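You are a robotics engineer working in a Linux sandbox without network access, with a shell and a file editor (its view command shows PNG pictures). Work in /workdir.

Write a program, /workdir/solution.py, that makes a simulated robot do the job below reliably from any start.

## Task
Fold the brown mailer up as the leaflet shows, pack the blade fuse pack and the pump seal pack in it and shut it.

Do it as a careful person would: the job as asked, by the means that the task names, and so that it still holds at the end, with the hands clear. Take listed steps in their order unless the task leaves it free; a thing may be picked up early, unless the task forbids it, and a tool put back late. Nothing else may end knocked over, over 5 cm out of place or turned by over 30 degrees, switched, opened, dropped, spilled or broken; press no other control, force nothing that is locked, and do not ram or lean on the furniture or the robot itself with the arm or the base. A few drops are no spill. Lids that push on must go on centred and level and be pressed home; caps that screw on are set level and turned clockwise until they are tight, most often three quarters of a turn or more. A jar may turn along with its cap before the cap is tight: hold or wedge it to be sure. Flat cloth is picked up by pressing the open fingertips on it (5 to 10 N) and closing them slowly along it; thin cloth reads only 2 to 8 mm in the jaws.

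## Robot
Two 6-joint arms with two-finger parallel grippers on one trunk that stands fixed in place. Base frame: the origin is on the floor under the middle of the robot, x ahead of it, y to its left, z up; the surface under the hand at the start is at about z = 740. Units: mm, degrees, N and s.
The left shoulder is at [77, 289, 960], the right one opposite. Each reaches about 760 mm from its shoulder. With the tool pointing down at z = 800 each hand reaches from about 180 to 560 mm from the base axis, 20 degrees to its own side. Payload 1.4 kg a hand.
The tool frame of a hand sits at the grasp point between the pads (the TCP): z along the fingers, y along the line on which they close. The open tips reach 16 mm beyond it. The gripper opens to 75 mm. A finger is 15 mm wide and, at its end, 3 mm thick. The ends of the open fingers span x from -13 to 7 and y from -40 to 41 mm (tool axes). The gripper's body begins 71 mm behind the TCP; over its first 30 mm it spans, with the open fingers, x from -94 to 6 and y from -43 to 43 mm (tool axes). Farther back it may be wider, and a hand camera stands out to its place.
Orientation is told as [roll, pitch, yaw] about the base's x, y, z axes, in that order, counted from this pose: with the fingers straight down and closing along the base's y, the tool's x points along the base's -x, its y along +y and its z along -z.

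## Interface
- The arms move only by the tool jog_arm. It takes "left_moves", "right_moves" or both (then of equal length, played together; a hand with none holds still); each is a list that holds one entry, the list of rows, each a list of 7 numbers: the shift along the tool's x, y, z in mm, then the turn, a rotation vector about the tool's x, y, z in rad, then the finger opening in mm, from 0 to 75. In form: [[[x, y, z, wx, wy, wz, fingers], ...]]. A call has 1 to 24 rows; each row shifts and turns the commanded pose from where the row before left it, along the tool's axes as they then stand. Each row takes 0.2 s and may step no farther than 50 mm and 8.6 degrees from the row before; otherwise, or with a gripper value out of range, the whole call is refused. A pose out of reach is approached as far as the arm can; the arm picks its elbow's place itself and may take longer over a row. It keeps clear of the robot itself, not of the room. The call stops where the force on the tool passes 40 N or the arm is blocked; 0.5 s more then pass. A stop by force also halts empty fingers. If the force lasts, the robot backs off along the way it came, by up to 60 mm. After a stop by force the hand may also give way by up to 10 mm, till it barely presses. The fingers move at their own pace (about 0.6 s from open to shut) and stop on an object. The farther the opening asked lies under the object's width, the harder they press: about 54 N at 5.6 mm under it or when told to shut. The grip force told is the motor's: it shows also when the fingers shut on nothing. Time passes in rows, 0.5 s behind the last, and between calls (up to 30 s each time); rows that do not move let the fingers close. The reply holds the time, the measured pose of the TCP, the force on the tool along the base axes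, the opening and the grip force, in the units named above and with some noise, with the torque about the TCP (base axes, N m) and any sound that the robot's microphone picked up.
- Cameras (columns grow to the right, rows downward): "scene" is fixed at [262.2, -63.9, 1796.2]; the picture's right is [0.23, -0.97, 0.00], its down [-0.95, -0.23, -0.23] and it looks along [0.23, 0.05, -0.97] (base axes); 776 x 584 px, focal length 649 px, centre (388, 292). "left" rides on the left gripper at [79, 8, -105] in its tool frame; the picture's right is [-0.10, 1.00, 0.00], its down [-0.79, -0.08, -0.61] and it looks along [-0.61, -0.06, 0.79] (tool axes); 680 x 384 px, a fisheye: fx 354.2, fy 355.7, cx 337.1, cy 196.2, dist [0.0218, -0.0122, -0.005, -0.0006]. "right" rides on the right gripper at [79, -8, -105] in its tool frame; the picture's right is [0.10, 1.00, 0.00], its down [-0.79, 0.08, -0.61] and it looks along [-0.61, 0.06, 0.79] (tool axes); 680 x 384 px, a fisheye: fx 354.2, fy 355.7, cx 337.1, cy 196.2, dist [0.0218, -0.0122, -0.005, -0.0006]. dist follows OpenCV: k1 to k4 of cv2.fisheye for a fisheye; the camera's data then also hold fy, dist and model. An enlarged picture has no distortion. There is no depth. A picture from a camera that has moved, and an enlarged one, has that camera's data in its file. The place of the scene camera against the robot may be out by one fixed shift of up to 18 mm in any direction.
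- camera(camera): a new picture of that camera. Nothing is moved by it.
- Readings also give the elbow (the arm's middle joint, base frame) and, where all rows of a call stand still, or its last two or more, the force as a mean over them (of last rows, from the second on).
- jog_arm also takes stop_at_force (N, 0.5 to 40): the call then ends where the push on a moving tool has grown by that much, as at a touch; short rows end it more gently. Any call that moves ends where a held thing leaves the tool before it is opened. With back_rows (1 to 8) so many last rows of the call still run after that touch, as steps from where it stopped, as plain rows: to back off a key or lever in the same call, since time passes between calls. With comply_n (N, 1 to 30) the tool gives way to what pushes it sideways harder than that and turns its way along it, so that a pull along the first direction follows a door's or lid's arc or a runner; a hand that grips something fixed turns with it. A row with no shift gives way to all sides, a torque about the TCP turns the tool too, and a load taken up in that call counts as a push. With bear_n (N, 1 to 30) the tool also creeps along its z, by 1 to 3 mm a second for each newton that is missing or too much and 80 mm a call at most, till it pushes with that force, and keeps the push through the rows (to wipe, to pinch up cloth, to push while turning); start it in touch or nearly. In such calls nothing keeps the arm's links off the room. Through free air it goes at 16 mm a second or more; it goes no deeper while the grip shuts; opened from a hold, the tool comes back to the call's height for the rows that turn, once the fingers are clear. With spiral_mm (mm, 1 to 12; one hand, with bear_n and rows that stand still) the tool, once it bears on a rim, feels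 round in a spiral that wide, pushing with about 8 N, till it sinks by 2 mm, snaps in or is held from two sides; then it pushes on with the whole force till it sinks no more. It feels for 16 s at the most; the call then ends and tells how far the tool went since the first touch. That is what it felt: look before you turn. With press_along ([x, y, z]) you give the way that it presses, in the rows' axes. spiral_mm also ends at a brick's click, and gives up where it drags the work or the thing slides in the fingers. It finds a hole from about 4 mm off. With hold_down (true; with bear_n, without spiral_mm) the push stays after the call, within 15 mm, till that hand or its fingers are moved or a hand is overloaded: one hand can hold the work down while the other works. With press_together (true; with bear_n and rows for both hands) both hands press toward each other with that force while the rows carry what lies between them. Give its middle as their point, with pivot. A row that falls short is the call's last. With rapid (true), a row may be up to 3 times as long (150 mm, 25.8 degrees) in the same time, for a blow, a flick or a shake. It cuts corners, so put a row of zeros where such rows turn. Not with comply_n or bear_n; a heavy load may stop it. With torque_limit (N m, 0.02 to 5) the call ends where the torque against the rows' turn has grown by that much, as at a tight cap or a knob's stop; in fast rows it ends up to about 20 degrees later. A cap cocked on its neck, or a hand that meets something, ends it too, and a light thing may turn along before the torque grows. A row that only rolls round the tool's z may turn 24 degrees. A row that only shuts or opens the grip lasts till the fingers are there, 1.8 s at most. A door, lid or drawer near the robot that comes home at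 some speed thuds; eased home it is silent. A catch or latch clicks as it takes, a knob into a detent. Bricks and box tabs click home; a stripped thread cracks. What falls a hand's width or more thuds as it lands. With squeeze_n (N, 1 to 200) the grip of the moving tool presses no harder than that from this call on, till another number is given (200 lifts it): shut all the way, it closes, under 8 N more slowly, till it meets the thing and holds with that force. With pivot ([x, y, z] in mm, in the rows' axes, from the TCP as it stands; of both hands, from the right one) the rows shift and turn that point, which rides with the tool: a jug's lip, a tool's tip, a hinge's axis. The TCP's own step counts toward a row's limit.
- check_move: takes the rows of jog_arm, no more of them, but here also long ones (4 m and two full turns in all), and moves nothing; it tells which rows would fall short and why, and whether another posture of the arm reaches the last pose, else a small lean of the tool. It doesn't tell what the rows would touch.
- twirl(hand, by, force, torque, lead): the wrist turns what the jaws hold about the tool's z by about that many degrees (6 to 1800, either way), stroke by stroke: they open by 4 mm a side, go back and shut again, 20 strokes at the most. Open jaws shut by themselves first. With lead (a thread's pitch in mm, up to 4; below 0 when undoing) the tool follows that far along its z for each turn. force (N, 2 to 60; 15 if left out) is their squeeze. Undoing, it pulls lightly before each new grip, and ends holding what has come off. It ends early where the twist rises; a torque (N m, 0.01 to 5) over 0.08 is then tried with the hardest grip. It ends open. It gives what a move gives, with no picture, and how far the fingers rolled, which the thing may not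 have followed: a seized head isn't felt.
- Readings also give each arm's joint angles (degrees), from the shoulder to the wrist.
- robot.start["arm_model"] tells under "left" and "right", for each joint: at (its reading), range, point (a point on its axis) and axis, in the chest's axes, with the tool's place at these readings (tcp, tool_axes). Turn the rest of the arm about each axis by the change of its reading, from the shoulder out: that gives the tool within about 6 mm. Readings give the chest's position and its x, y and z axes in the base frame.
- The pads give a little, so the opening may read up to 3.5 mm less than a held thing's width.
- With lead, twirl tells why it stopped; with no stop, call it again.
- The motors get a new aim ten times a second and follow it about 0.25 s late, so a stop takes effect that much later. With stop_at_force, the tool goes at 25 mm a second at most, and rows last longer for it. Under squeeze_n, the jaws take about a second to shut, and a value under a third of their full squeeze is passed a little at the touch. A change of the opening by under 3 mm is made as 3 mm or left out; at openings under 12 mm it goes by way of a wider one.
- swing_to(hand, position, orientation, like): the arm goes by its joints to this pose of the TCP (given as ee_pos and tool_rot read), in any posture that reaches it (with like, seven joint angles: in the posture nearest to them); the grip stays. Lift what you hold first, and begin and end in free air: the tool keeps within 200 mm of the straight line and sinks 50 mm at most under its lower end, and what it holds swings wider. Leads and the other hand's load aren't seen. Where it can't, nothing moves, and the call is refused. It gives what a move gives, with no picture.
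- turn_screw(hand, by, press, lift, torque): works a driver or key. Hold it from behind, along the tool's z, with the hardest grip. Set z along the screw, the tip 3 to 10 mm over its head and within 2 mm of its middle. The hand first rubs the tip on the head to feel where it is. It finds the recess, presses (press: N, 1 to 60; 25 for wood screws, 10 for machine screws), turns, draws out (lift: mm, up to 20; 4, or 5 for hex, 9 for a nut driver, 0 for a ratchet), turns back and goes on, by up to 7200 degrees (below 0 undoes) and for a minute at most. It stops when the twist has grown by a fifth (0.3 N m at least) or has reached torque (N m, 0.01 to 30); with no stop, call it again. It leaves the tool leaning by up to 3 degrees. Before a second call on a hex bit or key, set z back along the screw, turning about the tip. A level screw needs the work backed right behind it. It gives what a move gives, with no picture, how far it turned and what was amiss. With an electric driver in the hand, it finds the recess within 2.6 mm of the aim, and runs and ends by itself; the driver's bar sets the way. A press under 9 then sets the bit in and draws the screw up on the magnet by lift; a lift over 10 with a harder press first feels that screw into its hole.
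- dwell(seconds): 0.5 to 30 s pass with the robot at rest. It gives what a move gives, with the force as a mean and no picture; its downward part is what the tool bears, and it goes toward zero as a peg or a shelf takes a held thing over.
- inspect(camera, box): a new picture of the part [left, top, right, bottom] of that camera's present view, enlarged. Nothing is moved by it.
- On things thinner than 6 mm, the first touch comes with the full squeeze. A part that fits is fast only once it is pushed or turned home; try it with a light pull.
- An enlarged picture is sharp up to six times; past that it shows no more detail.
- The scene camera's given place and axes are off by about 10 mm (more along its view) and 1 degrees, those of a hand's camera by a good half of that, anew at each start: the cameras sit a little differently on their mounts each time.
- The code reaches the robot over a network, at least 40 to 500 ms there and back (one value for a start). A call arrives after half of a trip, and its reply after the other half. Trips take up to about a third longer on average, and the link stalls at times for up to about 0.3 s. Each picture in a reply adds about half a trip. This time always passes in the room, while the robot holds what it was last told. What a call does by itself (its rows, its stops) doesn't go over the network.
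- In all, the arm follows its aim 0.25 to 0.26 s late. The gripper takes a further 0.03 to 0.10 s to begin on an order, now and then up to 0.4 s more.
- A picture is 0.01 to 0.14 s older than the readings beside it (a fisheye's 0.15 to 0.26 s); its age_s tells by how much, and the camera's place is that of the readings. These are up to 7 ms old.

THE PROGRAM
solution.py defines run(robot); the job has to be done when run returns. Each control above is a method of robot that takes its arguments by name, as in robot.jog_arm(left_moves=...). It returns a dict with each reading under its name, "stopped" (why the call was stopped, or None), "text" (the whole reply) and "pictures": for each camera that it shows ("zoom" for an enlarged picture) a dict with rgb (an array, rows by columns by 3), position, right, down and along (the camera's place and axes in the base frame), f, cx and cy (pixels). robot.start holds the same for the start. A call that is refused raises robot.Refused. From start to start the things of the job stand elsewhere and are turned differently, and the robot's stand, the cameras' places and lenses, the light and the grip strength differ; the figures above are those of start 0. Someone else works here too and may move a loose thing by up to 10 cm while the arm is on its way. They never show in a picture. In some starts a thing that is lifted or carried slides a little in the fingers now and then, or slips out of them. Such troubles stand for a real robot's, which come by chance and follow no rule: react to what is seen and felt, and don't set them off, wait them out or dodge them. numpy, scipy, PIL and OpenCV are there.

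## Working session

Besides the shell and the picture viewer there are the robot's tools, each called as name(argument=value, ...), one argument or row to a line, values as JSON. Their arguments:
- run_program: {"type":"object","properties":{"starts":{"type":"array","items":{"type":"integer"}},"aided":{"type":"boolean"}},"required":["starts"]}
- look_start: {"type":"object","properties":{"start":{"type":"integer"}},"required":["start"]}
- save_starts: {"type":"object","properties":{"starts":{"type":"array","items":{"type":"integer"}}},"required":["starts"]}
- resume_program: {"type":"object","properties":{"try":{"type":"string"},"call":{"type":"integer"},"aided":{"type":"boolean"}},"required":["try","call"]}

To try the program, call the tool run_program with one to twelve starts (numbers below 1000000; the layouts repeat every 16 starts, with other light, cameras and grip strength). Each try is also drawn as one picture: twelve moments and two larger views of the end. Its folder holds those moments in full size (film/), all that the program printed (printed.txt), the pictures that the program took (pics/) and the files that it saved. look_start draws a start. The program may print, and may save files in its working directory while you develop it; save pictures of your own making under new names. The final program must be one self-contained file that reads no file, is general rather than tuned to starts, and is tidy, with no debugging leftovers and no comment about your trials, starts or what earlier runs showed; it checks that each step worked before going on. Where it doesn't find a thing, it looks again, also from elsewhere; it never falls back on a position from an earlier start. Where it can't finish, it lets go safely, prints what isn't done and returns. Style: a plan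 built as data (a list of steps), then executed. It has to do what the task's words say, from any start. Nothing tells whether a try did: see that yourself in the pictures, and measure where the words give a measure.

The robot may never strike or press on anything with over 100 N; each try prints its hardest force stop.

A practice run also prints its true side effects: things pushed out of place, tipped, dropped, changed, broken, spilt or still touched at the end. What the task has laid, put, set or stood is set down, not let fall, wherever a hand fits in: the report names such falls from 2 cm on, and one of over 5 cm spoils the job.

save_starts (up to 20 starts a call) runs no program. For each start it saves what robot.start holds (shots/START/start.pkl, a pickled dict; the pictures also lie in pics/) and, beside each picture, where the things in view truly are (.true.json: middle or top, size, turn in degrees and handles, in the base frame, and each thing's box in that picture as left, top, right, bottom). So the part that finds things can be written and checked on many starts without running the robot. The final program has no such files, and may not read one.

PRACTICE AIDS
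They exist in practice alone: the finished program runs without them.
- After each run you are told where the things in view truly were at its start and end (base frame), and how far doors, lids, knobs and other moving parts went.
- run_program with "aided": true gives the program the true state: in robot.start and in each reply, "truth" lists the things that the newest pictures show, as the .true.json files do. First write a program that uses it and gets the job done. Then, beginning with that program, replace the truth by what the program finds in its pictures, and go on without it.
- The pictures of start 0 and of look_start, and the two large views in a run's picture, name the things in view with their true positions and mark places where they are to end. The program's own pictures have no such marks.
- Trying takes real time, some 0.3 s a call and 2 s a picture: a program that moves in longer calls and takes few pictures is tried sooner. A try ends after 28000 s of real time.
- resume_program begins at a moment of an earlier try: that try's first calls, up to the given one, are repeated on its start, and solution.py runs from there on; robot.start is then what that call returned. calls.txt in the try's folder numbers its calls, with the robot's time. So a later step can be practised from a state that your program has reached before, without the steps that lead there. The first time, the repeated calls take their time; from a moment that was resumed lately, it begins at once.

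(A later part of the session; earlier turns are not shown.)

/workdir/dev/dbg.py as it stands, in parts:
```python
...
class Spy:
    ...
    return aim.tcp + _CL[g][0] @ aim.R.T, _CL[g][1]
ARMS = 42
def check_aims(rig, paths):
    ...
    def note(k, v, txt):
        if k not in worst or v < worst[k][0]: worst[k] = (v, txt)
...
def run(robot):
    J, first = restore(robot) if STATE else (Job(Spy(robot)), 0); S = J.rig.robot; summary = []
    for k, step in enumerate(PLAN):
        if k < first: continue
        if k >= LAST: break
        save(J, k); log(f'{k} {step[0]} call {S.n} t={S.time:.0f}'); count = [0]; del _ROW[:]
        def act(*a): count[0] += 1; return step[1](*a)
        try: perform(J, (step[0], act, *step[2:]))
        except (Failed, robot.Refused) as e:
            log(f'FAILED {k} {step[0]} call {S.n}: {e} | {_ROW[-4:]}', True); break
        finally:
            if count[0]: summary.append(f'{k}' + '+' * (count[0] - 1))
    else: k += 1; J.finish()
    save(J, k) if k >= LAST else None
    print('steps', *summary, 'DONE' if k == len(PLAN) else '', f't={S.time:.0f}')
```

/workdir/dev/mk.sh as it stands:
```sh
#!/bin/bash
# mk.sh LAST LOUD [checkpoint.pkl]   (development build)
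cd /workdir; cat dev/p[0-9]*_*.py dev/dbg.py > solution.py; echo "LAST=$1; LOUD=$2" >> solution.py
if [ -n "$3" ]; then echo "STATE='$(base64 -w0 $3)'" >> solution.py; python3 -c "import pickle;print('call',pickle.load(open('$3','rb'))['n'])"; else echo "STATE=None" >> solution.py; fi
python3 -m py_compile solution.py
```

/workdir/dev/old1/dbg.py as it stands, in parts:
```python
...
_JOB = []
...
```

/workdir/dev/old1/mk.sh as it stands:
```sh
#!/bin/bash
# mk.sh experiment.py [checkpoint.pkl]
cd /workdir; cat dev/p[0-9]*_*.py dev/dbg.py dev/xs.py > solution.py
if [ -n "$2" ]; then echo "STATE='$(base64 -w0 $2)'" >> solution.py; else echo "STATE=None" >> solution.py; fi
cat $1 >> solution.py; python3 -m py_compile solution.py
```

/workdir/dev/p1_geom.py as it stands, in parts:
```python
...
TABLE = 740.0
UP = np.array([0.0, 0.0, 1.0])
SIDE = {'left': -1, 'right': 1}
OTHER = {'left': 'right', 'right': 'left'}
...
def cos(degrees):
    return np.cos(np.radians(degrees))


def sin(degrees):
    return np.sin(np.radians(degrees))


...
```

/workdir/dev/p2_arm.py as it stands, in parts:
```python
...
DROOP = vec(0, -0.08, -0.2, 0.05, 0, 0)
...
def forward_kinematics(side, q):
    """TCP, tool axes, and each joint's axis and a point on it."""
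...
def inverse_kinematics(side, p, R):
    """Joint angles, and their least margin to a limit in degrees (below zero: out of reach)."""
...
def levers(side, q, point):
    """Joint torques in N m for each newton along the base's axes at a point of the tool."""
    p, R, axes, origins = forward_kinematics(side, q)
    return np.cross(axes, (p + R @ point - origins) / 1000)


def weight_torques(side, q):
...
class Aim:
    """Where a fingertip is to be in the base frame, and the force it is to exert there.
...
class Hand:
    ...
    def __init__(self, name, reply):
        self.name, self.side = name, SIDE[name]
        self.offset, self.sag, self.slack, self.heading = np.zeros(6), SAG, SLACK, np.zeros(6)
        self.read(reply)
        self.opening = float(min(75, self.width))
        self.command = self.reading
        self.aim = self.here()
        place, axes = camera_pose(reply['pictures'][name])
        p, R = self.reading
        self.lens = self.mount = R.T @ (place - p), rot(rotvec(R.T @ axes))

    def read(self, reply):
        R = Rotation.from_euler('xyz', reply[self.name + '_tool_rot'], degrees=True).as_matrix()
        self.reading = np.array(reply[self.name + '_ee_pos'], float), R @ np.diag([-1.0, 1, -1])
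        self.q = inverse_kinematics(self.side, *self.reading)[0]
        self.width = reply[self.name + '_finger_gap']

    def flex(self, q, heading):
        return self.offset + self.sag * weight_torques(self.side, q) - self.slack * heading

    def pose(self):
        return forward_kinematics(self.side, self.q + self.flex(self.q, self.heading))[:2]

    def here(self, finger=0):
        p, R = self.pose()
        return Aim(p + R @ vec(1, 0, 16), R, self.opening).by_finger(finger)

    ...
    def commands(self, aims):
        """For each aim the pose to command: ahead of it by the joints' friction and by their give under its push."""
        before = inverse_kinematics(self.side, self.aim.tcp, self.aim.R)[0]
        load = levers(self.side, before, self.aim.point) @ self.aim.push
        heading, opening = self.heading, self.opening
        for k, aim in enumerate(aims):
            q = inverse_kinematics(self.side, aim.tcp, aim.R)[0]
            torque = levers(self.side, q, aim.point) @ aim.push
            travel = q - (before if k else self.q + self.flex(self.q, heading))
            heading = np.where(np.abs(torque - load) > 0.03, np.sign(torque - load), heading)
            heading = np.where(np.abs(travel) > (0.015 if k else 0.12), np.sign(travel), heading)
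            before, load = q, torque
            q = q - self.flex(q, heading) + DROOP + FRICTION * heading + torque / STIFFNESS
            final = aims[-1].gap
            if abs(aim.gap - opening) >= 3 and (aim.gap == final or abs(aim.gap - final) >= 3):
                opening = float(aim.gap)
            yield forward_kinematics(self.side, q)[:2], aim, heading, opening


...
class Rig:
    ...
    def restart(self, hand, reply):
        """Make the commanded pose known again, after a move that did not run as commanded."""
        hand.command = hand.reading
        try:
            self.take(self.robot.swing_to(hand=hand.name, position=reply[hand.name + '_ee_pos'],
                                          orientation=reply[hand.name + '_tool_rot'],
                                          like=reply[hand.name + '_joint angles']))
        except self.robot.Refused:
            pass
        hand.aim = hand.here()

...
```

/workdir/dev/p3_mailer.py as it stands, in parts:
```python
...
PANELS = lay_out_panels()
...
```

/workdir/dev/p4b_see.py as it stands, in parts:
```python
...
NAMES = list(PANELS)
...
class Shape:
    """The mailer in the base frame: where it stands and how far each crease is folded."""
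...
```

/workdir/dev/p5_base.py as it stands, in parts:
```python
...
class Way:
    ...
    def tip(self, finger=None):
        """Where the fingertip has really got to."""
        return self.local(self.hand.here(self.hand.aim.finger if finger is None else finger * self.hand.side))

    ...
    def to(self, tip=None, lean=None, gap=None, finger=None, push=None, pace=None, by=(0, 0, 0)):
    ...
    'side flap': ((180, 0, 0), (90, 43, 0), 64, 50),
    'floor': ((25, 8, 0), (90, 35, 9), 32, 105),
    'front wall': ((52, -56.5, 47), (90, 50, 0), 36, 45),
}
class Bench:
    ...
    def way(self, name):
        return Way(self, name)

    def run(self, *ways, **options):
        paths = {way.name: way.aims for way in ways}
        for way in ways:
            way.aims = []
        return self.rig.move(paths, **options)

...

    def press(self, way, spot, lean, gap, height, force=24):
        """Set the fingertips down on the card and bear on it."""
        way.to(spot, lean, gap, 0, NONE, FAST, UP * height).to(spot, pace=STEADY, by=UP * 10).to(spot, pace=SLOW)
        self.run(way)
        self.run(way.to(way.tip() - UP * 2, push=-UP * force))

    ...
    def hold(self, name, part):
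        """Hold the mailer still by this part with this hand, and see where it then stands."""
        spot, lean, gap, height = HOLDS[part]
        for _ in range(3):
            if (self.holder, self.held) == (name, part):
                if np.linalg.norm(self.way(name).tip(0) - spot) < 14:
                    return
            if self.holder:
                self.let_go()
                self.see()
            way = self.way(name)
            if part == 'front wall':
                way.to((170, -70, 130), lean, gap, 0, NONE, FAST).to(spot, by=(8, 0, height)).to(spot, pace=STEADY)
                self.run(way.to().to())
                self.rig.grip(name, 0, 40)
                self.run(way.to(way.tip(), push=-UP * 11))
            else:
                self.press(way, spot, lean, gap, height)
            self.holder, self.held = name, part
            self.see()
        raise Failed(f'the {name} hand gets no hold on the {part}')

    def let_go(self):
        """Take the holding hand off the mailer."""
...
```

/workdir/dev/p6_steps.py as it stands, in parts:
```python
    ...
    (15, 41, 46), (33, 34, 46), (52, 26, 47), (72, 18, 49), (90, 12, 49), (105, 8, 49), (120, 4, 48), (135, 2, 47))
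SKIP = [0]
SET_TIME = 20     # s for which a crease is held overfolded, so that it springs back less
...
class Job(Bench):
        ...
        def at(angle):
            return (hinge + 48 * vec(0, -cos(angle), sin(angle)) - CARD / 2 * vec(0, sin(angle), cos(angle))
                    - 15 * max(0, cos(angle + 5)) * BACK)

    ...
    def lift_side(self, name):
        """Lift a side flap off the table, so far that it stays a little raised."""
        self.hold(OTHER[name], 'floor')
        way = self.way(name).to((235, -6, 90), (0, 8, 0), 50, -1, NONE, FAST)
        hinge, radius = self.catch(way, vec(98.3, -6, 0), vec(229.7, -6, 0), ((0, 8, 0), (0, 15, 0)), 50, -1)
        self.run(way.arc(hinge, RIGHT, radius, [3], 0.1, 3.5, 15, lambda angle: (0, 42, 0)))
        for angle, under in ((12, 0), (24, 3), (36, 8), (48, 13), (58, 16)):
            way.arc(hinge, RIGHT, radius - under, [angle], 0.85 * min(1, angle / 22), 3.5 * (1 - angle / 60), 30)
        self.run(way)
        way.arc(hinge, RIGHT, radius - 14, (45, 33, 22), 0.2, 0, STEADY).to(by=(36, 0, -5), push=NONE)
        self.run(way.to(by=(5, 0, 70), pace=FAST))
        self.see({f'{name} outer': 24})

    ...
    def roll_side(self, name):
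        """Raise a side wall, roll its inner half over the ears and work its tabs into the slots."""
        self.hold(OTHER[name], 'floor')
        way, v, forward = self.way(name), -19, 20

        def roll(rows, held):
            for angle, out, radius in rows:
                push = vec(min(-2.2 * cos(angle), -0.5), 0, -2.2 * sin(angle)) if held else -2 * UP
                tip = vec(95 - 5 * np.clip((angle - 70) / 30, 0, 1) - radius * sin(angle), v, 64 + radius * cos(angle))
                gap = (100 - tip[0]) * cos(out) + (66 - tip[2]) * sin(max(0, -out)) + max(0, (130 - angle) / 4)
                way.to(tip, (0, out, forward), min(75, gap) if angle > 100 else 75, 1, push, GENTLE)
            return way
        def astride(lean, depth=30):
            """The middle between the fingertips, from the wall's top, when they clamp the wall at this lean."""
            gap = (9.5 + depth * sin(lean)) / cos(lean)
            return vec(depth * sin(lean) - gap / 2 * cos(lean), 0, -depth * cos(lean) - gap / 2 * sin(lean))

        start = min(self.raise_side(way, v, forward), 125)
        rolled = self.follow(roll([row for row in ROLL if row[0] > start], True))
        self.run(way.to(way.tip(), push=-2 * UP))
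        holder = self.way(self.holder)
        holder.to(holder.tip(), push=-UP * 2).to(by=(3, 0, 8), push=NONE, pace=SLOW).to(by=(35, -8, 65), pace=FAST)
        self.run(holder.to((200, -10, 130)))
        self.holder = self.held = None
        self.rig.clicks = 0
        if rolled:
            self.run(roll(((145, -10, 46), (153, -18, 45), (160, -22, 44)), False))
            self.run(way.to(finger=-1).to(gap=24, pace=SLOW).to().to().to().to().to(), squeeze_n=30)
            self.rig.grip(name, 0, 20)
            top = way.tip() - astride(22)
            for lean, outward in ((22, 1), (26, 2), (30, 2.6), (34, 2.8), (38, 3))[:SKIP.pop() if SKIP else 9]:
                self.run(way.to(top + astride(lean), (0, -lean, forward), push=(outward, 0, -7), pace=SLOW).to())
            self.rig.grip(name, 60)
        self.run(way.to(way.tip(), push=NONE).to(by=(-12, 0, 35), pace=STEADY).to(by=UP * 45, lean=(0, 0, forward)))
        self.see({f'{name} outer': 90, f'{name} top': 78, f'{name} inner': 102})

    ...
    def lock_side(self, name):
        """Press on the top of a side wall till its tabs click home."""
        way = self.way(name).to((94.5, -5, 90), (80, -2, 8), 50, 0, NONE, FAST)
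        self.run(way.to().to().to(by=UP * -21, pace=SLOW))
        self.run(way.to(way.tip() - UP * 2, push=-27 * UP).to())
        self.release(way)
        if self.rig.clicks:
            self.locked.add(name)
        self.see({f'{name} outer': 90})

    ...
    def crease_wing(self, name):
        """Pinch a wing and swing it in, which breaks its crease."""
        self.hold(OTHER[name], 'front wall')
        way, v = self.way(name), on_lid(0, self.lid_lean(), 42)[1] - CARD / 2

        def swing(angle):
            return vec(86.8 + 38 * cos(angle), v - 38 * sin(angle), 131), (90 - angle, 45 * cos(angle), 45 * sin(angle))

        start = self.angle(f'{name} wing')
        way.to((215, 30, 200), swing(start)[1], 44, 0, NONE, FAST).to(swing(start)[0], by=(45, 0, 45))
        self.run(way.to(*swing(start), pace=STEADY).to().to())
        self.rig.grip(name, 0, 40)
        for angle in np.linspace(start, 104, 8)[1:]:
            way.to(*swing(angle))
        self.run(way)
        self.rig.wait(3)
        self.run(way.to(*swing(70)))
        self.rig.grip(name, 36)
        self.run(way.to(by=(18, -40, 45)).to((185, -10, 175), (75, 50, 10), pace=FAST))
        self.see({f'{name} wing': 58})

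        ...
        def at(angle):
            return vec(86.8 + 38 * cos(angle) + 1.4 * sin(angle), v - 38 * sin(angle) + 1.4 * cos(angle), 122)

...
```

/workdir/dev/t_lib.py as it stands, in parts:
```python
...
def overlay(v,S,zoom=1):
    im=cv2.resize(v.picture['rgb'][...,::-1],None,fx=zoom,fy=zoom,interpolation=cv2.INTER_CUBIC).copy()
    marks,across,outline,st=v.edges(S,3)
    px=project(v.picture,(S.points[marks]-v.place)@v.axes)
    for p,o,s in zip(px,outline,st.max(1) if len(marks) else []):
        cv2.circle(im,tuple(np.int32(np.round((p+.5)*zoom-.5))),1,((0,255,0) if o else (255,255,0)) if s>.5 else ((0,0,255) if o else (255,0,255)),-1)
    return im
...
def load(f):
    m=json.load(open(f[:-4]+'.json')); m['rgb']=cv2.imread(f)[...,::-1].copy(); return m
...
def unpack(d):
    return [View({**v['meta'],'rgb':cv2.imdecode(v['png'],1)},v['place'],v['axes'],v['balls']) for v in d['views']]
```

View /tmp/m.png

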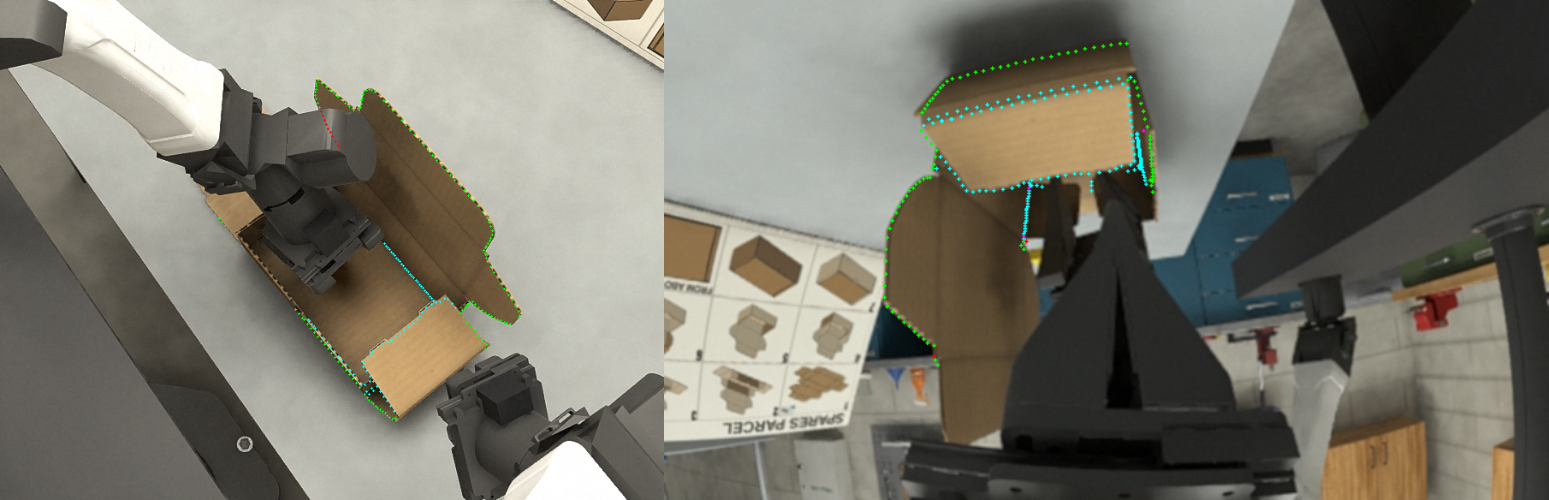

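```bash
cd /workdir && python3 - <<'E'
p='dev/dbg.py'; s=open(p).read()
s=s.replace("""            K = {}
""","""            if not tag and _JOB and globals().get('FAKE'):
                for n in paths:
                    a = B[n]; ax, at = forward_kinematics(SIDE[n], inverse_kinematics(SIDE[n], a.tcp, a.R)[0])[2:]; o = -SIDE[n] * ax[4]; e1 = ax[3]; e2 = np.cross(o, e1)
                    mot = np.array([at[4] + o * d + r * (cos(t) * e1 + sin(t) * e2) for d in (35, 55, 78, 100) for t in range(0, 360, 20) for r in (16, 33)])
                    keep = ~np.isin(C[n][1], ('tip', 'finger')); P = np.r_[C[n][0][keep], mot]; L = np.r_[C[n][1][keep], ['motor'] * len(mot)]; sh = _JOB[0].shape
                    for j, name in enumerate(NAMES):
                        Q = (P - sh.t[j]) @ sh.R[j]; near = np.flatnonzero(np.abs(Q[:, 2] - 1.35) < 14)
                        for i in near:
                            e = max(0, -cv2.pointPolygonTest(np.float32(PANELS[name][3]), (float(Q[i, 0]), float(Q[i, 1])), True)); d = np.hypot(e, Q[i, 2] - 1.35) - 1.35
                            if d < 10: note(f'{n} {L[i]} vs {name}', d, f'wp{k}')
                    if mot[:, 2].min() < TABLE + 25: note(n + ' motor table', mot[:, 2].min() - TABLE, f'wp{k}')
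            K = {}
""").replace("ARMS = 42","ARMS = 42; _JOB = []").replace("S = J.rig.robot; summary = []","S = J.rig.robot; summary = []; _JOB.append(J)")
open(p,'w').write(s)
p='dev/p6_steps.py'; s=open(p).read(); s=s.replace("SKIP = [0]","SKIP = []"); open(p,'w').write(s)
E
dev/mk.sh 99 0 runs/062_start12/ck_07.pkl; python3 dev/fake.py 12 2>&1 | grep -v 'roll_side.*\(arms\|hands\)' | cut -c1-120 | uniq
```

```text
call 189
  !! push_back_wall:1258 right ik 2 cmd wp2 q=[  0.5  71.9  42.3  69.2  30.1 -42.5]
  !! fold_front_wall:1285 right motor vs tuck 2 wp8
  !! fold_ear:1309 right body vs right wing 5 wp0
  !! fold_ear:1309 right body vs right wing 9 wp0
  !! fold_ear:1309 right body vs right wing 10 wp0
  !! fold_ear:1313 right body vs right wing 10 wp3
  !! fold_ear:1309 right body vs right front ear 9 wp0
  !! fold_ear:1309 right body vs right front ear 7 wp0
  !! fold_ear:1313 right body vs right front ear 8 wp0
  !! fold_ear:1313 right ik 2  wp5 q=[  -0.4   10.8  135.7   30.1   40.  -115.6]
  !! fold_ear:1309 left body vs left wing 5 wp0
  !! fold_ear:1309 left body vs left front ear 9 wp0
  !! fold_ear:1309 left body vs left front ear 7 wp0
  !! fold_ear:1313 left body vs left front ear 8 wp0
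  !! press:939 left motor vs tuck 7 wp2
  !! press:940 left motor vs tuck 7 wp0
  !! roll_side:1387 left motor vs tuck 7 wp0
  !! lock_side:1408 right motor vs tuck 9 wp0
  !! release:944 right motor vs tuck 9 wp0
  !! press:939 right motor vs tuck 1 wp2
  !! press:939 right body vs right top 8 wp2
  !! press:939 right body vs right inner 8 wp2
  !! press:940 right motor vs tuck 1 wp0
  !! press:940 right body vs right top 7 wp0
  !! press:940 right body vs right inner 7 wp0
  !! roll_side:1387 right motor vs tuck 1 wp0
  !! roll_side:1387 right body vs right top 7 wp0
  !! roll_side:1387 right body vs right inner 7 wp0
  !! fold_wing:1452 left body vs tuck 8 wp0
  !! fold_wing:1452 left body vs left wing 8 wp0
  !! fold_wing:1454 left body vs tuck 6 wp1
  !! fold_wing:1454 left body vs left wing 5 wp1
  !! fold_wing:1457 left body vs tuck 6 wp0
  !! fold_wing:1457 left body vs left wing 5 wp0
  !! fold_wing:1452 right body vs tuck 8 wp0
  !! fold_wing:1452 right body vs right wing 8 wp0
  !! fold_wing:1454 right body vs tuck 6 wp1
  !! fold_wing:1454 right body vs right wing 5 wp1
  !! fold_wing:1457 right body vs tuck 6 wp0
  !! fold_wing:1457 right body vs right wing 5 wp0
  !! tilt_lid:1514 right body vs tuck 5 wp0
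  !! tilt_lid:1514 right body vs tuck -1 wp0
  !! tilt_lid:1514 right body vs tuck -0 wp0
  !! tilt_lid:1514 right body vs tuck 2 wp0
  !! tilt_lid:1517 right body vs tuck 1 wp0
  !! shut_lid:1545 right body vs lid 7 wp0
  !! shut_lid:1545 right body vs tuck 7 wp0
  !! shut_lid:1545 right body vs lid -1 wp0
  !! shut_lid:1545 right body vs tuck 1 wp0
  !! shut_lid:1545 right body vs lid -1 wp0
  !! shut_lid:1545 right body vs tuck 1 wp0
  !! shut_lid:1545 right body vs lid -1 wp0
  !! shut_lid:1545 right body vs tuck 1 wp0
  !! shut_lid:1546 right body vs lid -1 wp0
  !! shut_lid:1546 right body vs tuck 1 wp0
  !! release:944 right body vs lid -1 wp0
  !! release:944 right body vs tuck 0 wp1
steps 7 8 9 10 13 14 17 18 19 20 21 22 23 24 25 26 27 28 29 30 31 32 DONE t=794
```

```bash
cd /workdir && sed -i "s/'floor': ((25, 8, 0), (90, 35, 9), 32, 105)/'floor': ((25, 6, 0), (90, 35, 12), 28, 105)/" dev/p5_base.py && sed -i "s/way, v, forward = self.way(name), -19, 20/way, v, forward = self.way(name), -22, 21/; s/(80, -2, 8), 50/(80, -2, 11), 44/" dev/p6_steps.py && dev/mk.sh 22 0 runs/062_start12/ck_17.pkl; python3 dev/fake.py 12 2>&1 | cut -c1-120 | uniq;  sed -i "s/^SKIP = \[\]/SKIP = [0]/" dev/p6_steps.py; dev/mk.sh 99 0 runs/062_start12/ck_18.pkl
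```

```text
call 319
  !! press:939 left body vs front 6 wp2
  !! press:939 left motor vs tuck 10 wp2
  !! press:940 left body vs front 5 wp0
  !! press:940 left motor vs tuck 10 wp0
  !! roll_side:1383 hands 12  wp0 R finger L body
  !! roll_side:1383 arms 42  wp0
  !! roll_side:1383 hands 10  wp0 R finger L finger
  !! roll_side:1383 arms 25  wp0
  !! roll_side:1383 arms 18  wp0
  !! roll_side:1384 arms 18  wp0
  !! roll_side:1387 left body vs front 5 wp0
  !! roll_side:1387 left motor vs tuck 10 wp1
  !! roll_side:1387 arms 18  wp0
  !! roll_side:1396 right body vs front 9 wp1
  !! roll_side:1396 right body vs front 7 wp0
  !! roll_side:1398 right body vs front 7 wp0
  !! lock_side:1407 right motor vs tuck 9 wp3
  !! lock_side:1408 right motor vs tuck 9 wp0
  !! release:944 right motor vs tuck 9 wp0
  !! press:939 right body vs front 6 wp2
  !! press:939 right motor vs tuck 3 wp2
  !! press:939 right body vs right top 7 wp2
  !! press:939 right body vs right inner 7 wp2
  !! press:940 right body vs front 5 wp0
  !! press:940 right motor vs tuck 3 wp0
  !! press:940 right body vs right top 7 wp0
  !! press:940 right body vs right inner 7 wp0
  !! roll_side:1383 hands 12  wp0 R body L finger
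  !! roll_side:1383 arms 41  wp0
  !! roll_side:1383 hands 10  wp0 R finger L finger
  !! roll_side:1383 arms 24  wp0
  !! roll_side:1383 arms 17  wp0
  !! roll_side:1384 arms 17  wp0
  !! roll_side:1387 right body vs front 5 wp0
  !! roll_side:1387 right motor vs tuck 3 wp0
  !! roll_side:1387 right body vs right top 7 wp0
  !! roll_side:1387 right body vs right inner 7 wp0
  !! roll_side:1387 arms 17  wp0
  !! roll_side:1396 left body vs front 9 wp0
  !! roll_side:1396 left body vs front 7 wp0
  !! roll_side:1398 left body vs front 7 wp0
steps 17 18 19 20 21  t=192
call 348
```

resume_program(
  try="062_start12",
  call=348,
  aided=true,
)

```text
start 12: the program ran to its end; ended at 770 s after 57 calls; force stops 0; side effects: spares box is still touched; picture: runs/066_start12/film.png
truly, at the start (base frame, mm): brown mailer middle [423.0, -52.0, 741.0], turned -79.0 degrees; blade fuse pack middle [403.0, 315.0, 749.0], turned -10.0 degrees; brown mailer inside top [427.0, -51.0, 743.0], turned -79.0 degrees; pump seal pack middle [416.0, -358.0, 749.0], turned -89.0 degrees; brown mailer right front ear middle [360.0, -186.0, 741.0], turned to -0.0 degrees (shut 90.0, open 0.0); brown mailer left front ear middle [316.0, 50.0, 741.0], turned to -0.0 degrees (shut 90.0, open 0.0); brown mailer left wall top middle [393.0, 110.0, 741.0], turned to 0.0 degrees (shut 90.0, open 0.0); brown mailer left outer wall middle [399.0, 76.0, 741.0], turned to -0.0 degrees (shut 90.0, open 0.0); brown mailer left inner wall middle [386.0, 144.0, 741.0], turned to 0.0 degrees (shut 90.0, open 0.0); brown mailer right outer wall middle [447.0, -180.0, 741.0], turned to -0.0 degrees (shut 90.0, open 0.0); brown mailer right wall top middle [454.0,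 -214.0, 741.0], turned to 0.0 degrees (shut 90.0, open 0.0); brown mailer front wall middle [337.0, -68.0, 741.0], turned to 0.0 degrees (shut 90.0, open 0.0); brown mailer right inner wall middle [460.0, -248.0, 741.0], turned to 0.0 degrees (shut 90.0, open 0.0); brown mailer left back ear middle [486.0, 82.0, 741.0], turned to 0.0 degrees (shut 90.0, open 0.0); brown mailer right back ear middle [531.0, -154.0, 741.0], turned to 0.0 degrees (shut 90.0, open 0.0); brown mailer back wall middle [510.0, -35.0, 741.0], turned to -0.0 degrees (shut 90.0, open 0.0)
truly, at the end (base frame, mm): brown mailer middle [385.0, 7.0, 741.0], turned -91.0 degrees; blade fuse pack middle [459.0, 385.0, 749.0], turned 1.0 degrees; pump seal pack middle [416.0, -358.0, 749.0], turned -89.0 degrees; brown mailer right inner wall middle [384.0, -85.0, 774.0], turned to 92.7 degrees (shut 90.0, open 0.0); brown mailer front wall middle [328.0, 8.0, 773.0], turned to 87.9 degrees (shut 90.0, open 0.0); brown mailer right outer wall middle [384.0, -92.0, 773.0], turned to 89.6 degrees (shut 90.0, open 0.0); brown mailer right front ear middle [351.0, -88.0, 773.0], turned to 89.5 degrees (shut 90.0, open 0.0); brown mailer back wall middle [443.0, 6.0, 773.0], turned to 88.3 degrees (shut 90.0, open 0.0); brown mailer right back ear middle [416.0, -89.0, 772.0], turned to 89.5 degrees (shut 90.0, open 0.0); brown mailer right wall top middle [384.0, -88.0, 805.0], turned to 86.7 degrees (shut 90.0, open 0.0); brown mailer lid middle [440.0, 6.0, 859.0], turned to 5.5 degrees (shut 90.0, open 0.0); brown mailer left lid wing middle [442.0, 116.0, 860.0], turned to 0.3 degrees (shut 90.0, open 0.0); brown mailer left front ear middle [354.0, 102.0, 773.0], turned to 91.4 degrees (shut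 90.0, open 0.0); brown mailer left back ear middle [419.0, 103.0, 772.0], turned to 86.4 degrees (shut 90.0, open 0.0); brown mailer right lid wing middle [438.0, -104.0, 860.0], turned to 1.4 degrees (shut 90.0, open 0.0); brown mailer left inner wall middle [389.0, 206.0, 742.0], turned to 0.2 degrees (shut 90.0, open 0.0)
truly, parts that move: brown mailer right front ear turns from 90 (shut) to 0 (open) degrees: -0 at the start, -0 to 91 on the way, 89.5 at the end; brown mailer left front ear turns from 90 (shut) to 0 (open) degrees: -0 at the start, -0 to 91.7 on the way, 91.4 at the end; brown mailer left wall top turns from 90 (shut) to 0 (open) degrees: 0 at the start, -0.3 to 0 on the way, -0.3 at the end; brown mailer left outer wall turns from 90 (shut) to 0 (open) degrees: -0 at the start, -0 to 0.6 on the way, 0.3 at the end; brown mailer left inner wall turns from 90 (shut) to 0 (open) degrees: 0 at the start, 0 to 0.3 on the way, 0.2 at the end; brown mailer right outer wall turns from 90 (shut) to 0 (open) degrees: -0 at the start, -0 to 90.5 on the way, 89.6 at the end; brown mailer right wall top turns from 90 (shut) to 0 (open) degrees: 0 at the start, 0 to 86.7 on the way, 86.7 at the end; brown mailer front wall turns from 90 (shut) to 0 (open) degrees: 0 at the start, 0 to 87.9 on the way, 87.9 at the end
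  >>#402 stopped in row 6 (right hand): the arm was blocked (hand on something outside); the commanded pose is now the measured one
FAILED 20 lift the left side call 405: the right hand gets no hold on the floor | ['', 'eBL=84(86)', '', '']
steps 18 19 20  t=770
```

```bash
cd /workdir; d=$(ls -d runs/* | tail -1); grep -v '^      \.\|!!' $d/log.txt | cut -c1-150
```

```text
18 roll the right side wall in call 348 t=685
  >>#365 stopped in row 6 (right hand): the held thing left the tool; the commanded pose is now the measured one
   #375 375,-8,-90 d3,-1,-1 q0.86/365 F=86 B=82 lid=7 eFL=91 eBL=88 eFR=85(90) eBR=91 oR=89 tR=77(73) iR=101(106)
19 lock the right side wall call 375 t=725
  >>#377 heard: click, click
   #382 375,-8,-90 d3,-1,-1 q0.90/360 B=87 eFR=90 oR=90 tR=90(87) iR=90(93)
20 lift the left side call 382 t=738
   #386 381,-5,-90 d4,-2,0 q0.97/249 eFL=87(91)
   #391 379,-4,-90 d3,-1,-0 q0.91/351
   #395 385,-0,-91 d4,-2,-1 q0.95/234 eBL=84(86)
   #400 383,1,-91 d3,-0,-0 q0.87/341
  >>#402 stopped in row 6 (right hand): the arm was blocked (hand on something outside); the commanded pose is now the measured one
   #405 388,5,-91 d3,-2,-0 q0.96/250
FAILED 20 lift the left side call 405: the right hand gets no hold on the floor | ['', 'eBL=84(86)', '', '']
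```

```bash
cd /workdir && sed -n '/^18/,$p' runs/066_start12/log.txt | grep -v '!!' | tail -n +16 | cut -c1-130; python3 - <<'E'
exec(open('/workdir/dev/t_lib.py').read())
d=pickle.load(open('runs/066_start12/see_0386.pkl','rb')); S=Shape(*d['after'])
ims=[overlay(v,S) for v in unpack(d)]; h=450
cv2.imwrite('/tmp/m.png',np.hstack([cv2.resize(i,(int(i.shape[1]*h/i.shape[0]),h)) for i in ims]))
E
```

```text
      .364 roll_side r[67 -24 20] e[-8 -2 -2] p[0 0 -2] g36 | oR=89 tR=73 iR=94 | 368 -3 -89
  >>#365 stopped in row 6 (right hand): the held thing left the tool; the commanded pose is now the measured one
      .367 roll_side r[106 -25 33] e[-6 -0 -5] p[0 0 -2] g25 | iR=105 | 371 -7 -90
      .371 roll_side r[83 -20 115] e[1 3 4] p[0 0 0] g60 |  | 372 -7 -89
      .372 see l[197 -34 122] e[2 -4 -13] p[-0 0 0] g0 r[196 -33 134] e[1 -3 -1] p[0 0 0] g0 |  | 372 -7 -89
   #375 375,-8,-90 d3,-1,-1 q0.86/365 F=86 B=82 lid=7 eFL=91 eBL=88 eFR=85(90) eBR=91 oR=89 tR=77(73) iR=101(106)
19 lock the right side wall call 375 t=725
      .376 lock_side r[92 -6 74] e[-3 -1 5] p[0 0 0] g44 | tR=77 iR=102 | 372 -7 -89
  >>#377 heard: click, click
      .377 lock_side r[89 -10 70] e[-2 -4 -2] p[0  0 -27] g43 | tR=85 F=88 iR=95 | 372 -7 -89
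      .378 release r[86 -5 134] e[-3 5 4] p[0 0 0] g44 | tR=87 iR=93 | 372 -7 -89
      .379 see r[197 -32 133] e[2 -2 -2] p[0 0 0] g0 |  | 372 -7 -89
   #382 375,-8,-90 d3,-1,-1 q0.90/360 B=87 eFR=90 oR=90 tR=90(87) iR=90(93)
20 lift the left side call 382 t=738
      .383 press r[19 6 10] e[-6 0 10] p[0 0 0] g29 | B=88 | 377 -2 -90
      .384 press r[23 -1 5] e[4 -7 -3] p[0  0 -24] g28 |  | 377 -3 -90
   #386 381,-5,-90 d4,-2,0 q0.97/249 eFL=87(91)
      .387 release r[22  1 119] e[-4 8 9] p[0 0 0] g28 |  | 376 -3 -90
      .388 see l[197 -35 122] e[2 -5 -13] p[-0 0 0] g0 r[200 -32 134] e[5 -2 -1] p[0 0 0] g0 |  | 376 -3 -90
   #391 379,-4,-90 d3,-1,-0 q0.91/351
      .392 press r[21 6 10] e[-4 0 10] p[0 0 0] g28 |  | 381 2 -90
      .393 press r[25 -1 4] e[4 -7 -3] p[0  0 -24] g28 |  | 381 2 -90
   #395 385,-0,-91 d4,-2,-1 q0.95/234 eBL=84(86)
      .396 release r[24  1 119] e[-5 8 10] p[0 0 0] g28 |  | 380 1 -91
      .397 see r[198 -30 130] e[3 0 -5] p[0 0 0] g0 |  | 380 1 -91
   #400 383,1,-91 d3,-0,-0 q0.87/341
      .401 press r[20 6 10] e[-5 -0 10] p[0 0 0] g28 |  | 385 7 -91
  >>#402 stopped in row 6 (right hand): the arm was blocked (hand on something outside); the commanded pose is now the measured on
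      .403 press STOP r[19 5 10] e[0 0 0] p[0 0 0] g28 |  | 385 7 -91
   #405 388,5,-91 d3,-2,-0 q0.96/250
FAILED 20 lift the left side call 405: the right hand gets no hold on the floor | ['', 'eBL=84(86)', '', '']
```

View /tmp/m.png

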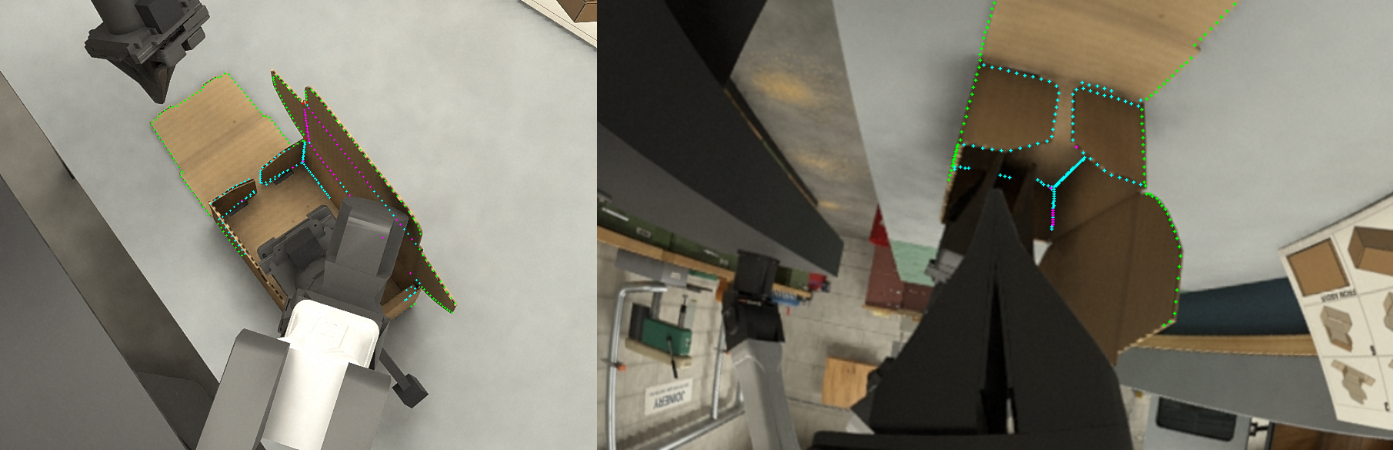

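```bash
cd /workdir && python3 - <<'E'
p='dev/p6_steps.py'; s=open(p).read()
s=s.replace("self.hold(OTHER[name], 'floor')","self.hold(OTHER[name], 'front wall')")
old=s[s.index("        holder = self.way(self.holder)\n        holder.to(holder.tip(), push=-UP * 2).to(by=(3, 0, 8)"):s.index("        self.rig.clicks = 0\n")]
s=s.replace(old,"        self.let_go()\n")
open(p,'w').write(s)
p='dev/p5_base.py'; s=open(p).read()
s=s.replace("self.run(way.to(way.tip(), push=-UP * 11))","self.run(way.to(way.tip(), push=-UP * 21))")
open(p,'w').write(s)
E
dev/mk.sh 23 0 runs/062_start12/ck_17.pkl; python3 dev/fake.py 12 2>&1 | cut -c1-120 | uniq;  dev/mk.sh 99 0 runs/062_start12/ck_18.pkl
```

```text
call 319
  !! lock_side:1404 right motor vs tuck 9 wp3
  !! lock_side:1405 right motor vs tuck 9 wp0
  !! release:944 right motor vs tuck 9 wp0
  !! roll_side:1393 left body vs front 9 wp0
  !! roll_side:1393 left body vs front 7 wp0
  !! roll_side:1395 left body vs front 7 wp0
steps 17 18 19 20 21 22  t=200
call 348
```

```bash
cd /workdir && python3 - <<'E'
p='dev/p6_steps.py'; s=open(p).read()
s=s.replace("[:SKIP.pop() if SKIP else 9]","").replace("        if rolled:\n","        if rolled and not (SKIP and SKIP.pop()):\n").replace("SKIP = [0]","SKIP = [1]")
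open(p,'w').write(s)
E
dev/mk.sh 99 0 runs/062_start12/ck_18.pkl
```

```text
call 348
```

resume_program(
  try="062_start12",
  call=348,
  aided=true,
)

```text
start 12: the program ran to its end; ended at 730 s after 34 calls; force stops 0; side effects: spares box front is still touched; picture: runs/067_start12/film.png
truly, at the start (base frame, mm): brown mailer middle [423.0, -52.0, 741.0], turned -79.0 degrees; blade fuse pack middle [403.0, 315.0, 749.0], turned -10.0 degrees; brown mailer inside top [427.0, -51.0, 743.0], turned -79.0 degrees; pump seal pack middle [416.0, -358.0, 749.0], turned -89.0 degrees; brown mailer right front ear middle [360.0, -186.0, 741.0], turned to -0.0 degrees (shut 90.0, open 0.0); brown mailer left front ear middle [316.0, 50.0, 741.0], turned to -0.0 degrees (shut 90.0, open 0.0); brown mailer left wall top middle [393.0, 110.0, 741.0], turned to 0.0 degrees (shut 90.0, open 0.0); brown mailer left outer wall middle [399.0, 76.0, 741.0], turned to -0.0 degrees (shut 90.0, open 0.0); brown mailer left inner wall middle [386.0, 144.0, 741.0], turned to 0.0 degrees (shut 90.0, open 0.0); brown mailer right outer wall middle [447.0, -180.0, 741.0], turned to -0.0 degrees (shut 90.0, open 0.0); brown mailer right wall top middle [454.0, -214.0, 741.0], turned to 0.0 degrees (shut 90.0, open 0.0); brown mailer front wall middle [337.0, -68.0, 741.0], turned to 0.0 degrees (shut 90.0, open 0.0); brown mailer right inner wall middle [460.0, -248.0, 741.0], turned to 0.0 degrees (shut 90.0, open 0.0); brown mailer left back ear middle [486.0, 82.0, 741.0], turned to 0.0 degrees (shut 90.0, open 0.0); brown mailer right back ear middle [531.0, -154.0, 741.0], turned to 0.0 degrees (shut 90.0, open 0.0); brown mailer back wall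 middle [510.0, -35.0, 741.0], turned to -0.0 degrees (shut 90.0, open 0.0)
truly, at the end (base frame, mm): brown mailer middle [368.0, -9.0, 742.0], turned -86.0 degrees; blade fuse pack middle [459.0, 385.0, 749.0], turned 1.0 degrees; brown mailer inside top [371.0, -9.0, 743.0], turned -86.0 degrees; pump seal pack middle [416.0, -358.0, 749.0], turned -89.0 degrees; brown mailer left front ear middle [329.0, 88.0, 772.0], turned to 78.4 degrees (shut 90.0, open 0.0); brown mailer front wall middle [311.0, -13.0, 773.0], turned to 90.1 degrees (shut 90.0, open 0.0); brown mailer left outer wall middle [358.0, 121.0, 742.0], turned to 0.0 degrees (shut 90.0, open 0.0); brown mailer left back ear middle [399.0, 90.0, 776.0], turned to 86.5 degrees (shut 90.0, open 0.0); brown mailer right inner wall middle [381.0, -199.0, 781.0], turned to 1.3 degrees (shut 90.0, open 0.0); brown mailer left wall top middle [356.0, 155.0, 742.0], turned to -0.3 degrees (shut 90.0, open 0.0); brown mailer right wall top middle [379.0, -168.0, 767.0], turned to 1.2 degrees (shut 90.0, open 0.0); brown mailer back wall middle [430.0, -5.0, 773.0], turned to 78.3 degrees (shut 90.0, open 0.0); brown mailer right lid wing middle [449.0, -114.0, 858.0], turned to 1.4 degrees (shut 90.0, open 0.0); brown mailer left lid wing middle [434.0, 106.0, 858.0], turned to 0.3 degrees (shut 90.0, open 0.0); brown mailer left inner wall middle [353.0, 190.0, 742.0], turned to 0.3 degrees (shut 90.0, open 0.0); brown mailer right outer wall middle [377.0, -136.0, 754.0], turned to 22.5 degrees (shut 90.0, open 0.0)
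truly, parts that move: brown mailer right front ear turns from 90 (shut) to 0 (open) degrees: -0 at the start, -0 to 86 on the way, 86 at the end; brown mailer left front ear turns from 90 (shut) to 0 (open) degrees: -0 at the start, -0 to 91.7 on the way, 78.4 at the end; brown mailer left wall top turns from 90 (shut) to 0 (open) degrees: 0 at the start, -0.3 to 0 on the way, -0.3 at the end; brown mailer left outer wall turns from 90 (shut) to 0 (open) degrees: -0 at the start, -0 to 0.1 on the way, 0 at the end; brown mailer left inner wall turns from 90 (shut) to 0 (open) degrees: 0 at the start, 0 to 0.3 on the way, 0.3 at the end; brown mailer right outer wall turns from 90 (shut) to 0 (open) degrees: -0 at the start, -0 to 23.1 on the way, 22.5 at the end; brown mailer right wall top turns from 90 (shut) to 0 (open) degrees: 0 at the start, 0 to 1.3 on the way, 1.2 at the end; brown mailer front wall turns from 90 (shut) to 0 (open) degrees: 0 at the start, 0 to 90.2 on the way, 90.1 at the end
FAILED 18 roll the right side wall in call 382: the left hand gets no hold on the front wall | ['F=86 eFL=84', 'F=91', 'F=86 eFL=79 eBL=88', 'tR=4(1)']
steps 18  t=730
```

```bash
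cd /workdir; d=$(ls -d runs/* | tail -1); grep -v '^      \.\|!!' $d/log.txt | cut -c1-150
```

```text
18 roll the right side wall in call 348 t=685
   #353 374,-12,-88 d3,-1,-1 q0.91/423 F=86 B=81 lid=6 eFL=91 eBL=88 eFR=86 eBR=90 oR=21
   #358 374,-11,-87 d3,-1,0 q0.90/278 F=91 eBL=92(87)
   #365 374,-11,-87 d3,-1,-0 q0.92/432 F=86 eFL=84
   #370 372,-10,-87 d3,-0,-1 q0.91/287 F=91
   #377 372,-10,-87 d3,-0,-1 q0.93/442 F=86 eFL=79 eBL=88
   #382 371,-10,-86 d3,-1,-0 q0.91/281 tR=4(1)
FAILED 18 roll the right side wall in call 382: the left hand gets no hold on the front wall | ['F=86 eFL=84', 'F=91', 'F=86 eFL=79 eBL=88', 'tR=4(1)'
```

```bash
cd /workdir && sed -n '/#353/,/#370/p' runs/067_start12/log.txt | cut -c1-130
```

```text
   #353 374,-12,-88 d3,-1,-1 q0.91/423 F=86 B=81 lid=6 eFL=91 eBL=88 eFR=86 eBR=90 oR=21
      .354 hold l[53 -58 43] e[1 -1 -4] p[-0 0 0] g36 |  | 371 -11 -87
      .356 hold l[59 -61 34] e[7 -5 -9] p[-0  0 -21] g3 | F=90 | 371 -10 -87
   #358 374,-11,-87 d3,-1,0 q0.90/278 F=91 eBL=92(87)
      .359 let_go l[51 -57 42] e[-7 4 8] p[-0 0 0] g3 |  | 371 -10 -87
      .361 let_go l[168 -59 133] e[-2 11 3] p[-0 0 0] g36 | eFL=83 | 371 -10 -87
      .362 see l[193 -30 132] e[-2 0 -3] p[-0 0 0] g0 |  | 371 -10 -87
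   #365 374,-11,-87 d3,-1,-0 q0.92/432 F=86 eFL=84
      .366 hold l[53 -59 43] e[1 -2 -4] p[-0 0 0] g36 | F=85 | 371 -10 -87
      .368 hold l[59 -64 33] e[7 -5 -9] p[-0  0 -21] g3 | F=90 B=79 | 369 -10 -86
   #370 372,-10,-87 d3,-0,-1 q0.91/287 F=91
```

```bash
cd /workdir && python3 - <<'E'
p='dev/p2_arm.py'; s=open(p).read()
s=s.replace("""    def flex(self, q, heading):
        return self.offset + self.sag * weight_torques(self.side, q) - self.slack * heading

    def pose(self):
        return forward_kinematics(self.side, self.q + self.flex(self.q, self.heading))[:2]
""","""    def flex(self, q, heading, load=0.0):
        return self.offset + self.sag * (weight_torques(self.side, q) - load) - self.slack * heading

    def joints(self):
        return self.q + self.flex(self.q, self.heading, levers(self.side, self.q, self.aim.point) @ self.aim.push)

    def pose(self):
        return forward_kinematics(self.side, self.joints())[:2]
""")
s=s.replace("travel = q - (before if k else self.q + self.flex(self.q, heading))","travel = q - (before if k else self.joints())")
s=s.replace("q = q - self.flex(q, heading) + DROOP","q = q - self.flex(q, heading, torque) + DROOP")
s=s.replace("        self.command = self.reading\n        self.aim = self.here()\n","        self.command, self.aim = self.reading, Aim(*self.reading, self.opening)\n        self.aim = self.here()\n")
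s=s.replace("        hand.command = hand.reading\n        try:","        hand.command, hand.aim.push = hand.reading, np.zeros(3)\n        try:")
open(p,'w').write(s)
p='dev/p5_base.py'; s=open(p).read()
s=s.replace("((52, -56.5, 47), (90, 50, 0), 36, 45)","((52, -56.5, 49), (90, 50, 0), 36, 45)").replace("push=-UP * 21))","push=-UP * 19))").replace("height, force=24)","height, force=22)")
open(p,'w').write(s)
p='dev/p6_steps.py'; s=open(p).read()
s=s.replace("push=-27 * UP","push=-26 * UP")
open(p,'w').write(s)
E
dev/mk.sh 99 0 runs/062_start12/ck_18.pkl
```

```text
call 348
```

resume_program(
  try="062_start12",
  call=348,
  aided=true,
)

```text
start 12: the program ran to its end; ended at 744 s after 43 calls; force stops 0; side effects: spares box right side is still touched; spares box right inner is still touched; spares box left inner is still touched; picture: runs/068_start12/film.png
truly, at the start (base frame, mm): brown mailer middle [423.0, -52.0, 741.0], turned -79.0 degrees; blade fuse pack middle [403.0, 315.0, 749.0], turned -10.0 degrees; brown mailer inside top [427.0, -51.0, 743.0], turned -79.0 degrees; pump seal pack middle [416.0, -358.0, 749.0], turned -89.0 degrees; brown mailer right front ear middle [360.0, -186.0, 741.0], turned to -0.0 degrees (shut 90.0, open 0.0); brown mailer left front ear middle [316.0, 50.0, 741.0], turned to -0.0 degrees (shut 90.0, open 0.0); brown mailer left wall top middle [393.0, 110.0, 741.0], turned to 0.0 degrees (shut 90.0, open 0.0); brown mailer left outer wall middle [399.0, 76.0, 741.0], turned to -0.0 degrees (shut 90.0, open 0.0); brown mailer left inner wall middle [386.0, 144.0, 741.0], turned to 0.0 degrees (shut 90.0, open 0.0); brown mailer right outer wall middle [447.0, -180.0, 741.0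], turned to -0.0 degrees (shut 90.0, open 0.0); brown mailer right wall top middle [454.0, -214.0, 741.0], turned to 0.0 degrees (shut 90.0, open 0.0); brown mailer front wall middle [337.0, -68.0, 741.0], turned to 0.0 degrees (shut 90.0, open 0.0); brown mailer right inner wall middle [460.0, -248.0, 741.0], turned to 0.0 degrees (shut 90.0, open 0.0); brown mailer left back ear middle [486.0, 82.0, 741.0], turned to 0.0 degrees (shut 90.0, open 0.0); brown mailer right back ear middle [531.0, -154.0, 741.0], turned to 0.0 degrees (shut 90.0, open 0.0); brown mailer back wall middle [510.0, -35.0, 741.0], turned to -0.0 degrees (shut 90.0, open 0.0)
truly, at the end (base frame, mm): brown mailer middle [294.0, -234.0, 885.0], turned -9.0 degrees; blade fuse pack middle [459.0, 385.0, 749.0], turned 1.0 degrees; brown mailer inside top [295.0, -231.0, 887.0], turned -9.0 degrees; pump seal pack middle [416.0, -358.0, 749.0], turned -89.0 degrees; brown mailer right front ear middle [386.0, -286.0, 905.0], turned to 89.6 degrees (shut 90.0, open 0.0); brown mailer right inner wall middle [388.0, -250.0, 907.0], turned to 112.5 degrees (shut 90.0, open 0.0); brown mailer right outer wall middle [394.0, -251.0, 904.0], turned to 90.0 degrees (shut 90.0, open 0.0); brown mailer right wall top middle [395.0, -252.0, 937.0], turned to 67.4 degrees (shut 90.0, open 0.0); brown mailer right back ear middle [397.0, -215.0, 907.0], turned to 89.6 degrees (shut 90.0, open 0.0); brown mailer front wall middle [288.0, -296.0, 914.0], turned to 82.2 degrees (shut 90.0, open 0.0); brown mailer right lid wing middle [427.0, -191.0, 990.0], turned to 1.4 degrees (shut 90.0, open 0.0); brown mailer back wall middle [307.0, -176.0, 918.0], turned to 82.2 degrees (shut 90.0, open 0.0);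 brown mailer lid middle [319.0, -174.0, 1003.0], turned to 5.6 degrees (shut 90.0, open 0.0); brown mailer left front ear middle [199.0, -257.0, 929.0], turned to 87.9 degrees (shut 90.0, open 0.0); brown mailer left back ear middle [209.0, -186.0, 932.0], turned to 86.3 degrees (shut 90.0, open 0.0); brown mailer tuck flap middle [329.0, -175.0, 1086.0], turned to -0.0 degrees (shut 90.0, open 0.0)
truly, parts that move: brown mailer right front ear turns from 90 (shut) to 0 (open) degrees: -0 at the start, -0 to 90.1 on the way, 89.6 at the end; brown mailer left front ear turns from 90 (shut) to 0 (open) degrees: -0 at the start, -0 to 91.7 on the way, 87.9 at the end; brown mailer left wall top turns from 90 (shut) to 0 (open) degrees: 0 at the start, -0.3 to 0.6 on the way, 0.6 at the end; brown mailer left outer wall turns from 90 (shut) to 0 (open) degrees: -0 at the start, -94.4 to 2.1 on the way, -94.4 at the end; brown mailer left inner wall turns from 90 (shut) to 0 (open) degrees: 0 at the start, 0 to 0.4 on the way, 0.4 at the end; brown mailer right outer wall turns from 90 (shut) to 0 (open) degrees: -0 at the start, -0 to 90.4 on the way, 90 at the end; brown mailer right wall top turns from 90 (shut) to 0 (open) degrees: 0 at the start, 0 to 77.5 on the way, 67.4 at the end; brown mailer front wall turns from 90 (shut) to 0 (open) degrees: 0 at the start, 0 to 90.4 on the way, 82.2 at the end
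   #381 BAD 373,-12,-87 d101,152,-78 tilt6 q0.00/0 F=92(82) eBL=92(86) oL=-1(-91) oR=20(90) tR=4(67) iR=3(112)
   #386 BAD 373,-12,-87 d107,185,-78 tilt4 q0.00/0 F=92(82) eBL=92(86) oL=-1(-94) oR=20(90) tR=4(67) iR=3(113)
   #391 BAD 373,-12,-87 d79,222,-78 tilt8 q0.00/0 F=92(82) eBL=92(86) oR=20(90) tR=4(67) iR=3(112)
FAILED 18 roll the right side wall in call 391: the mailer does not look as it should | ['F=92 eBL=92(87)', 'F=92(82) eBL=92(86) oL=-1(-91) oR=20(90) tR=4(67) iR=3(112)', 'F=92(82) eBL=92(86) oL=-1(-94) oR=20(90) tR=4(67) iR=3(113)', 'F=92(82) eBL=92(86) oR=20(90) tR=4(67) iR=3(112)']
steps 18  t=742
```

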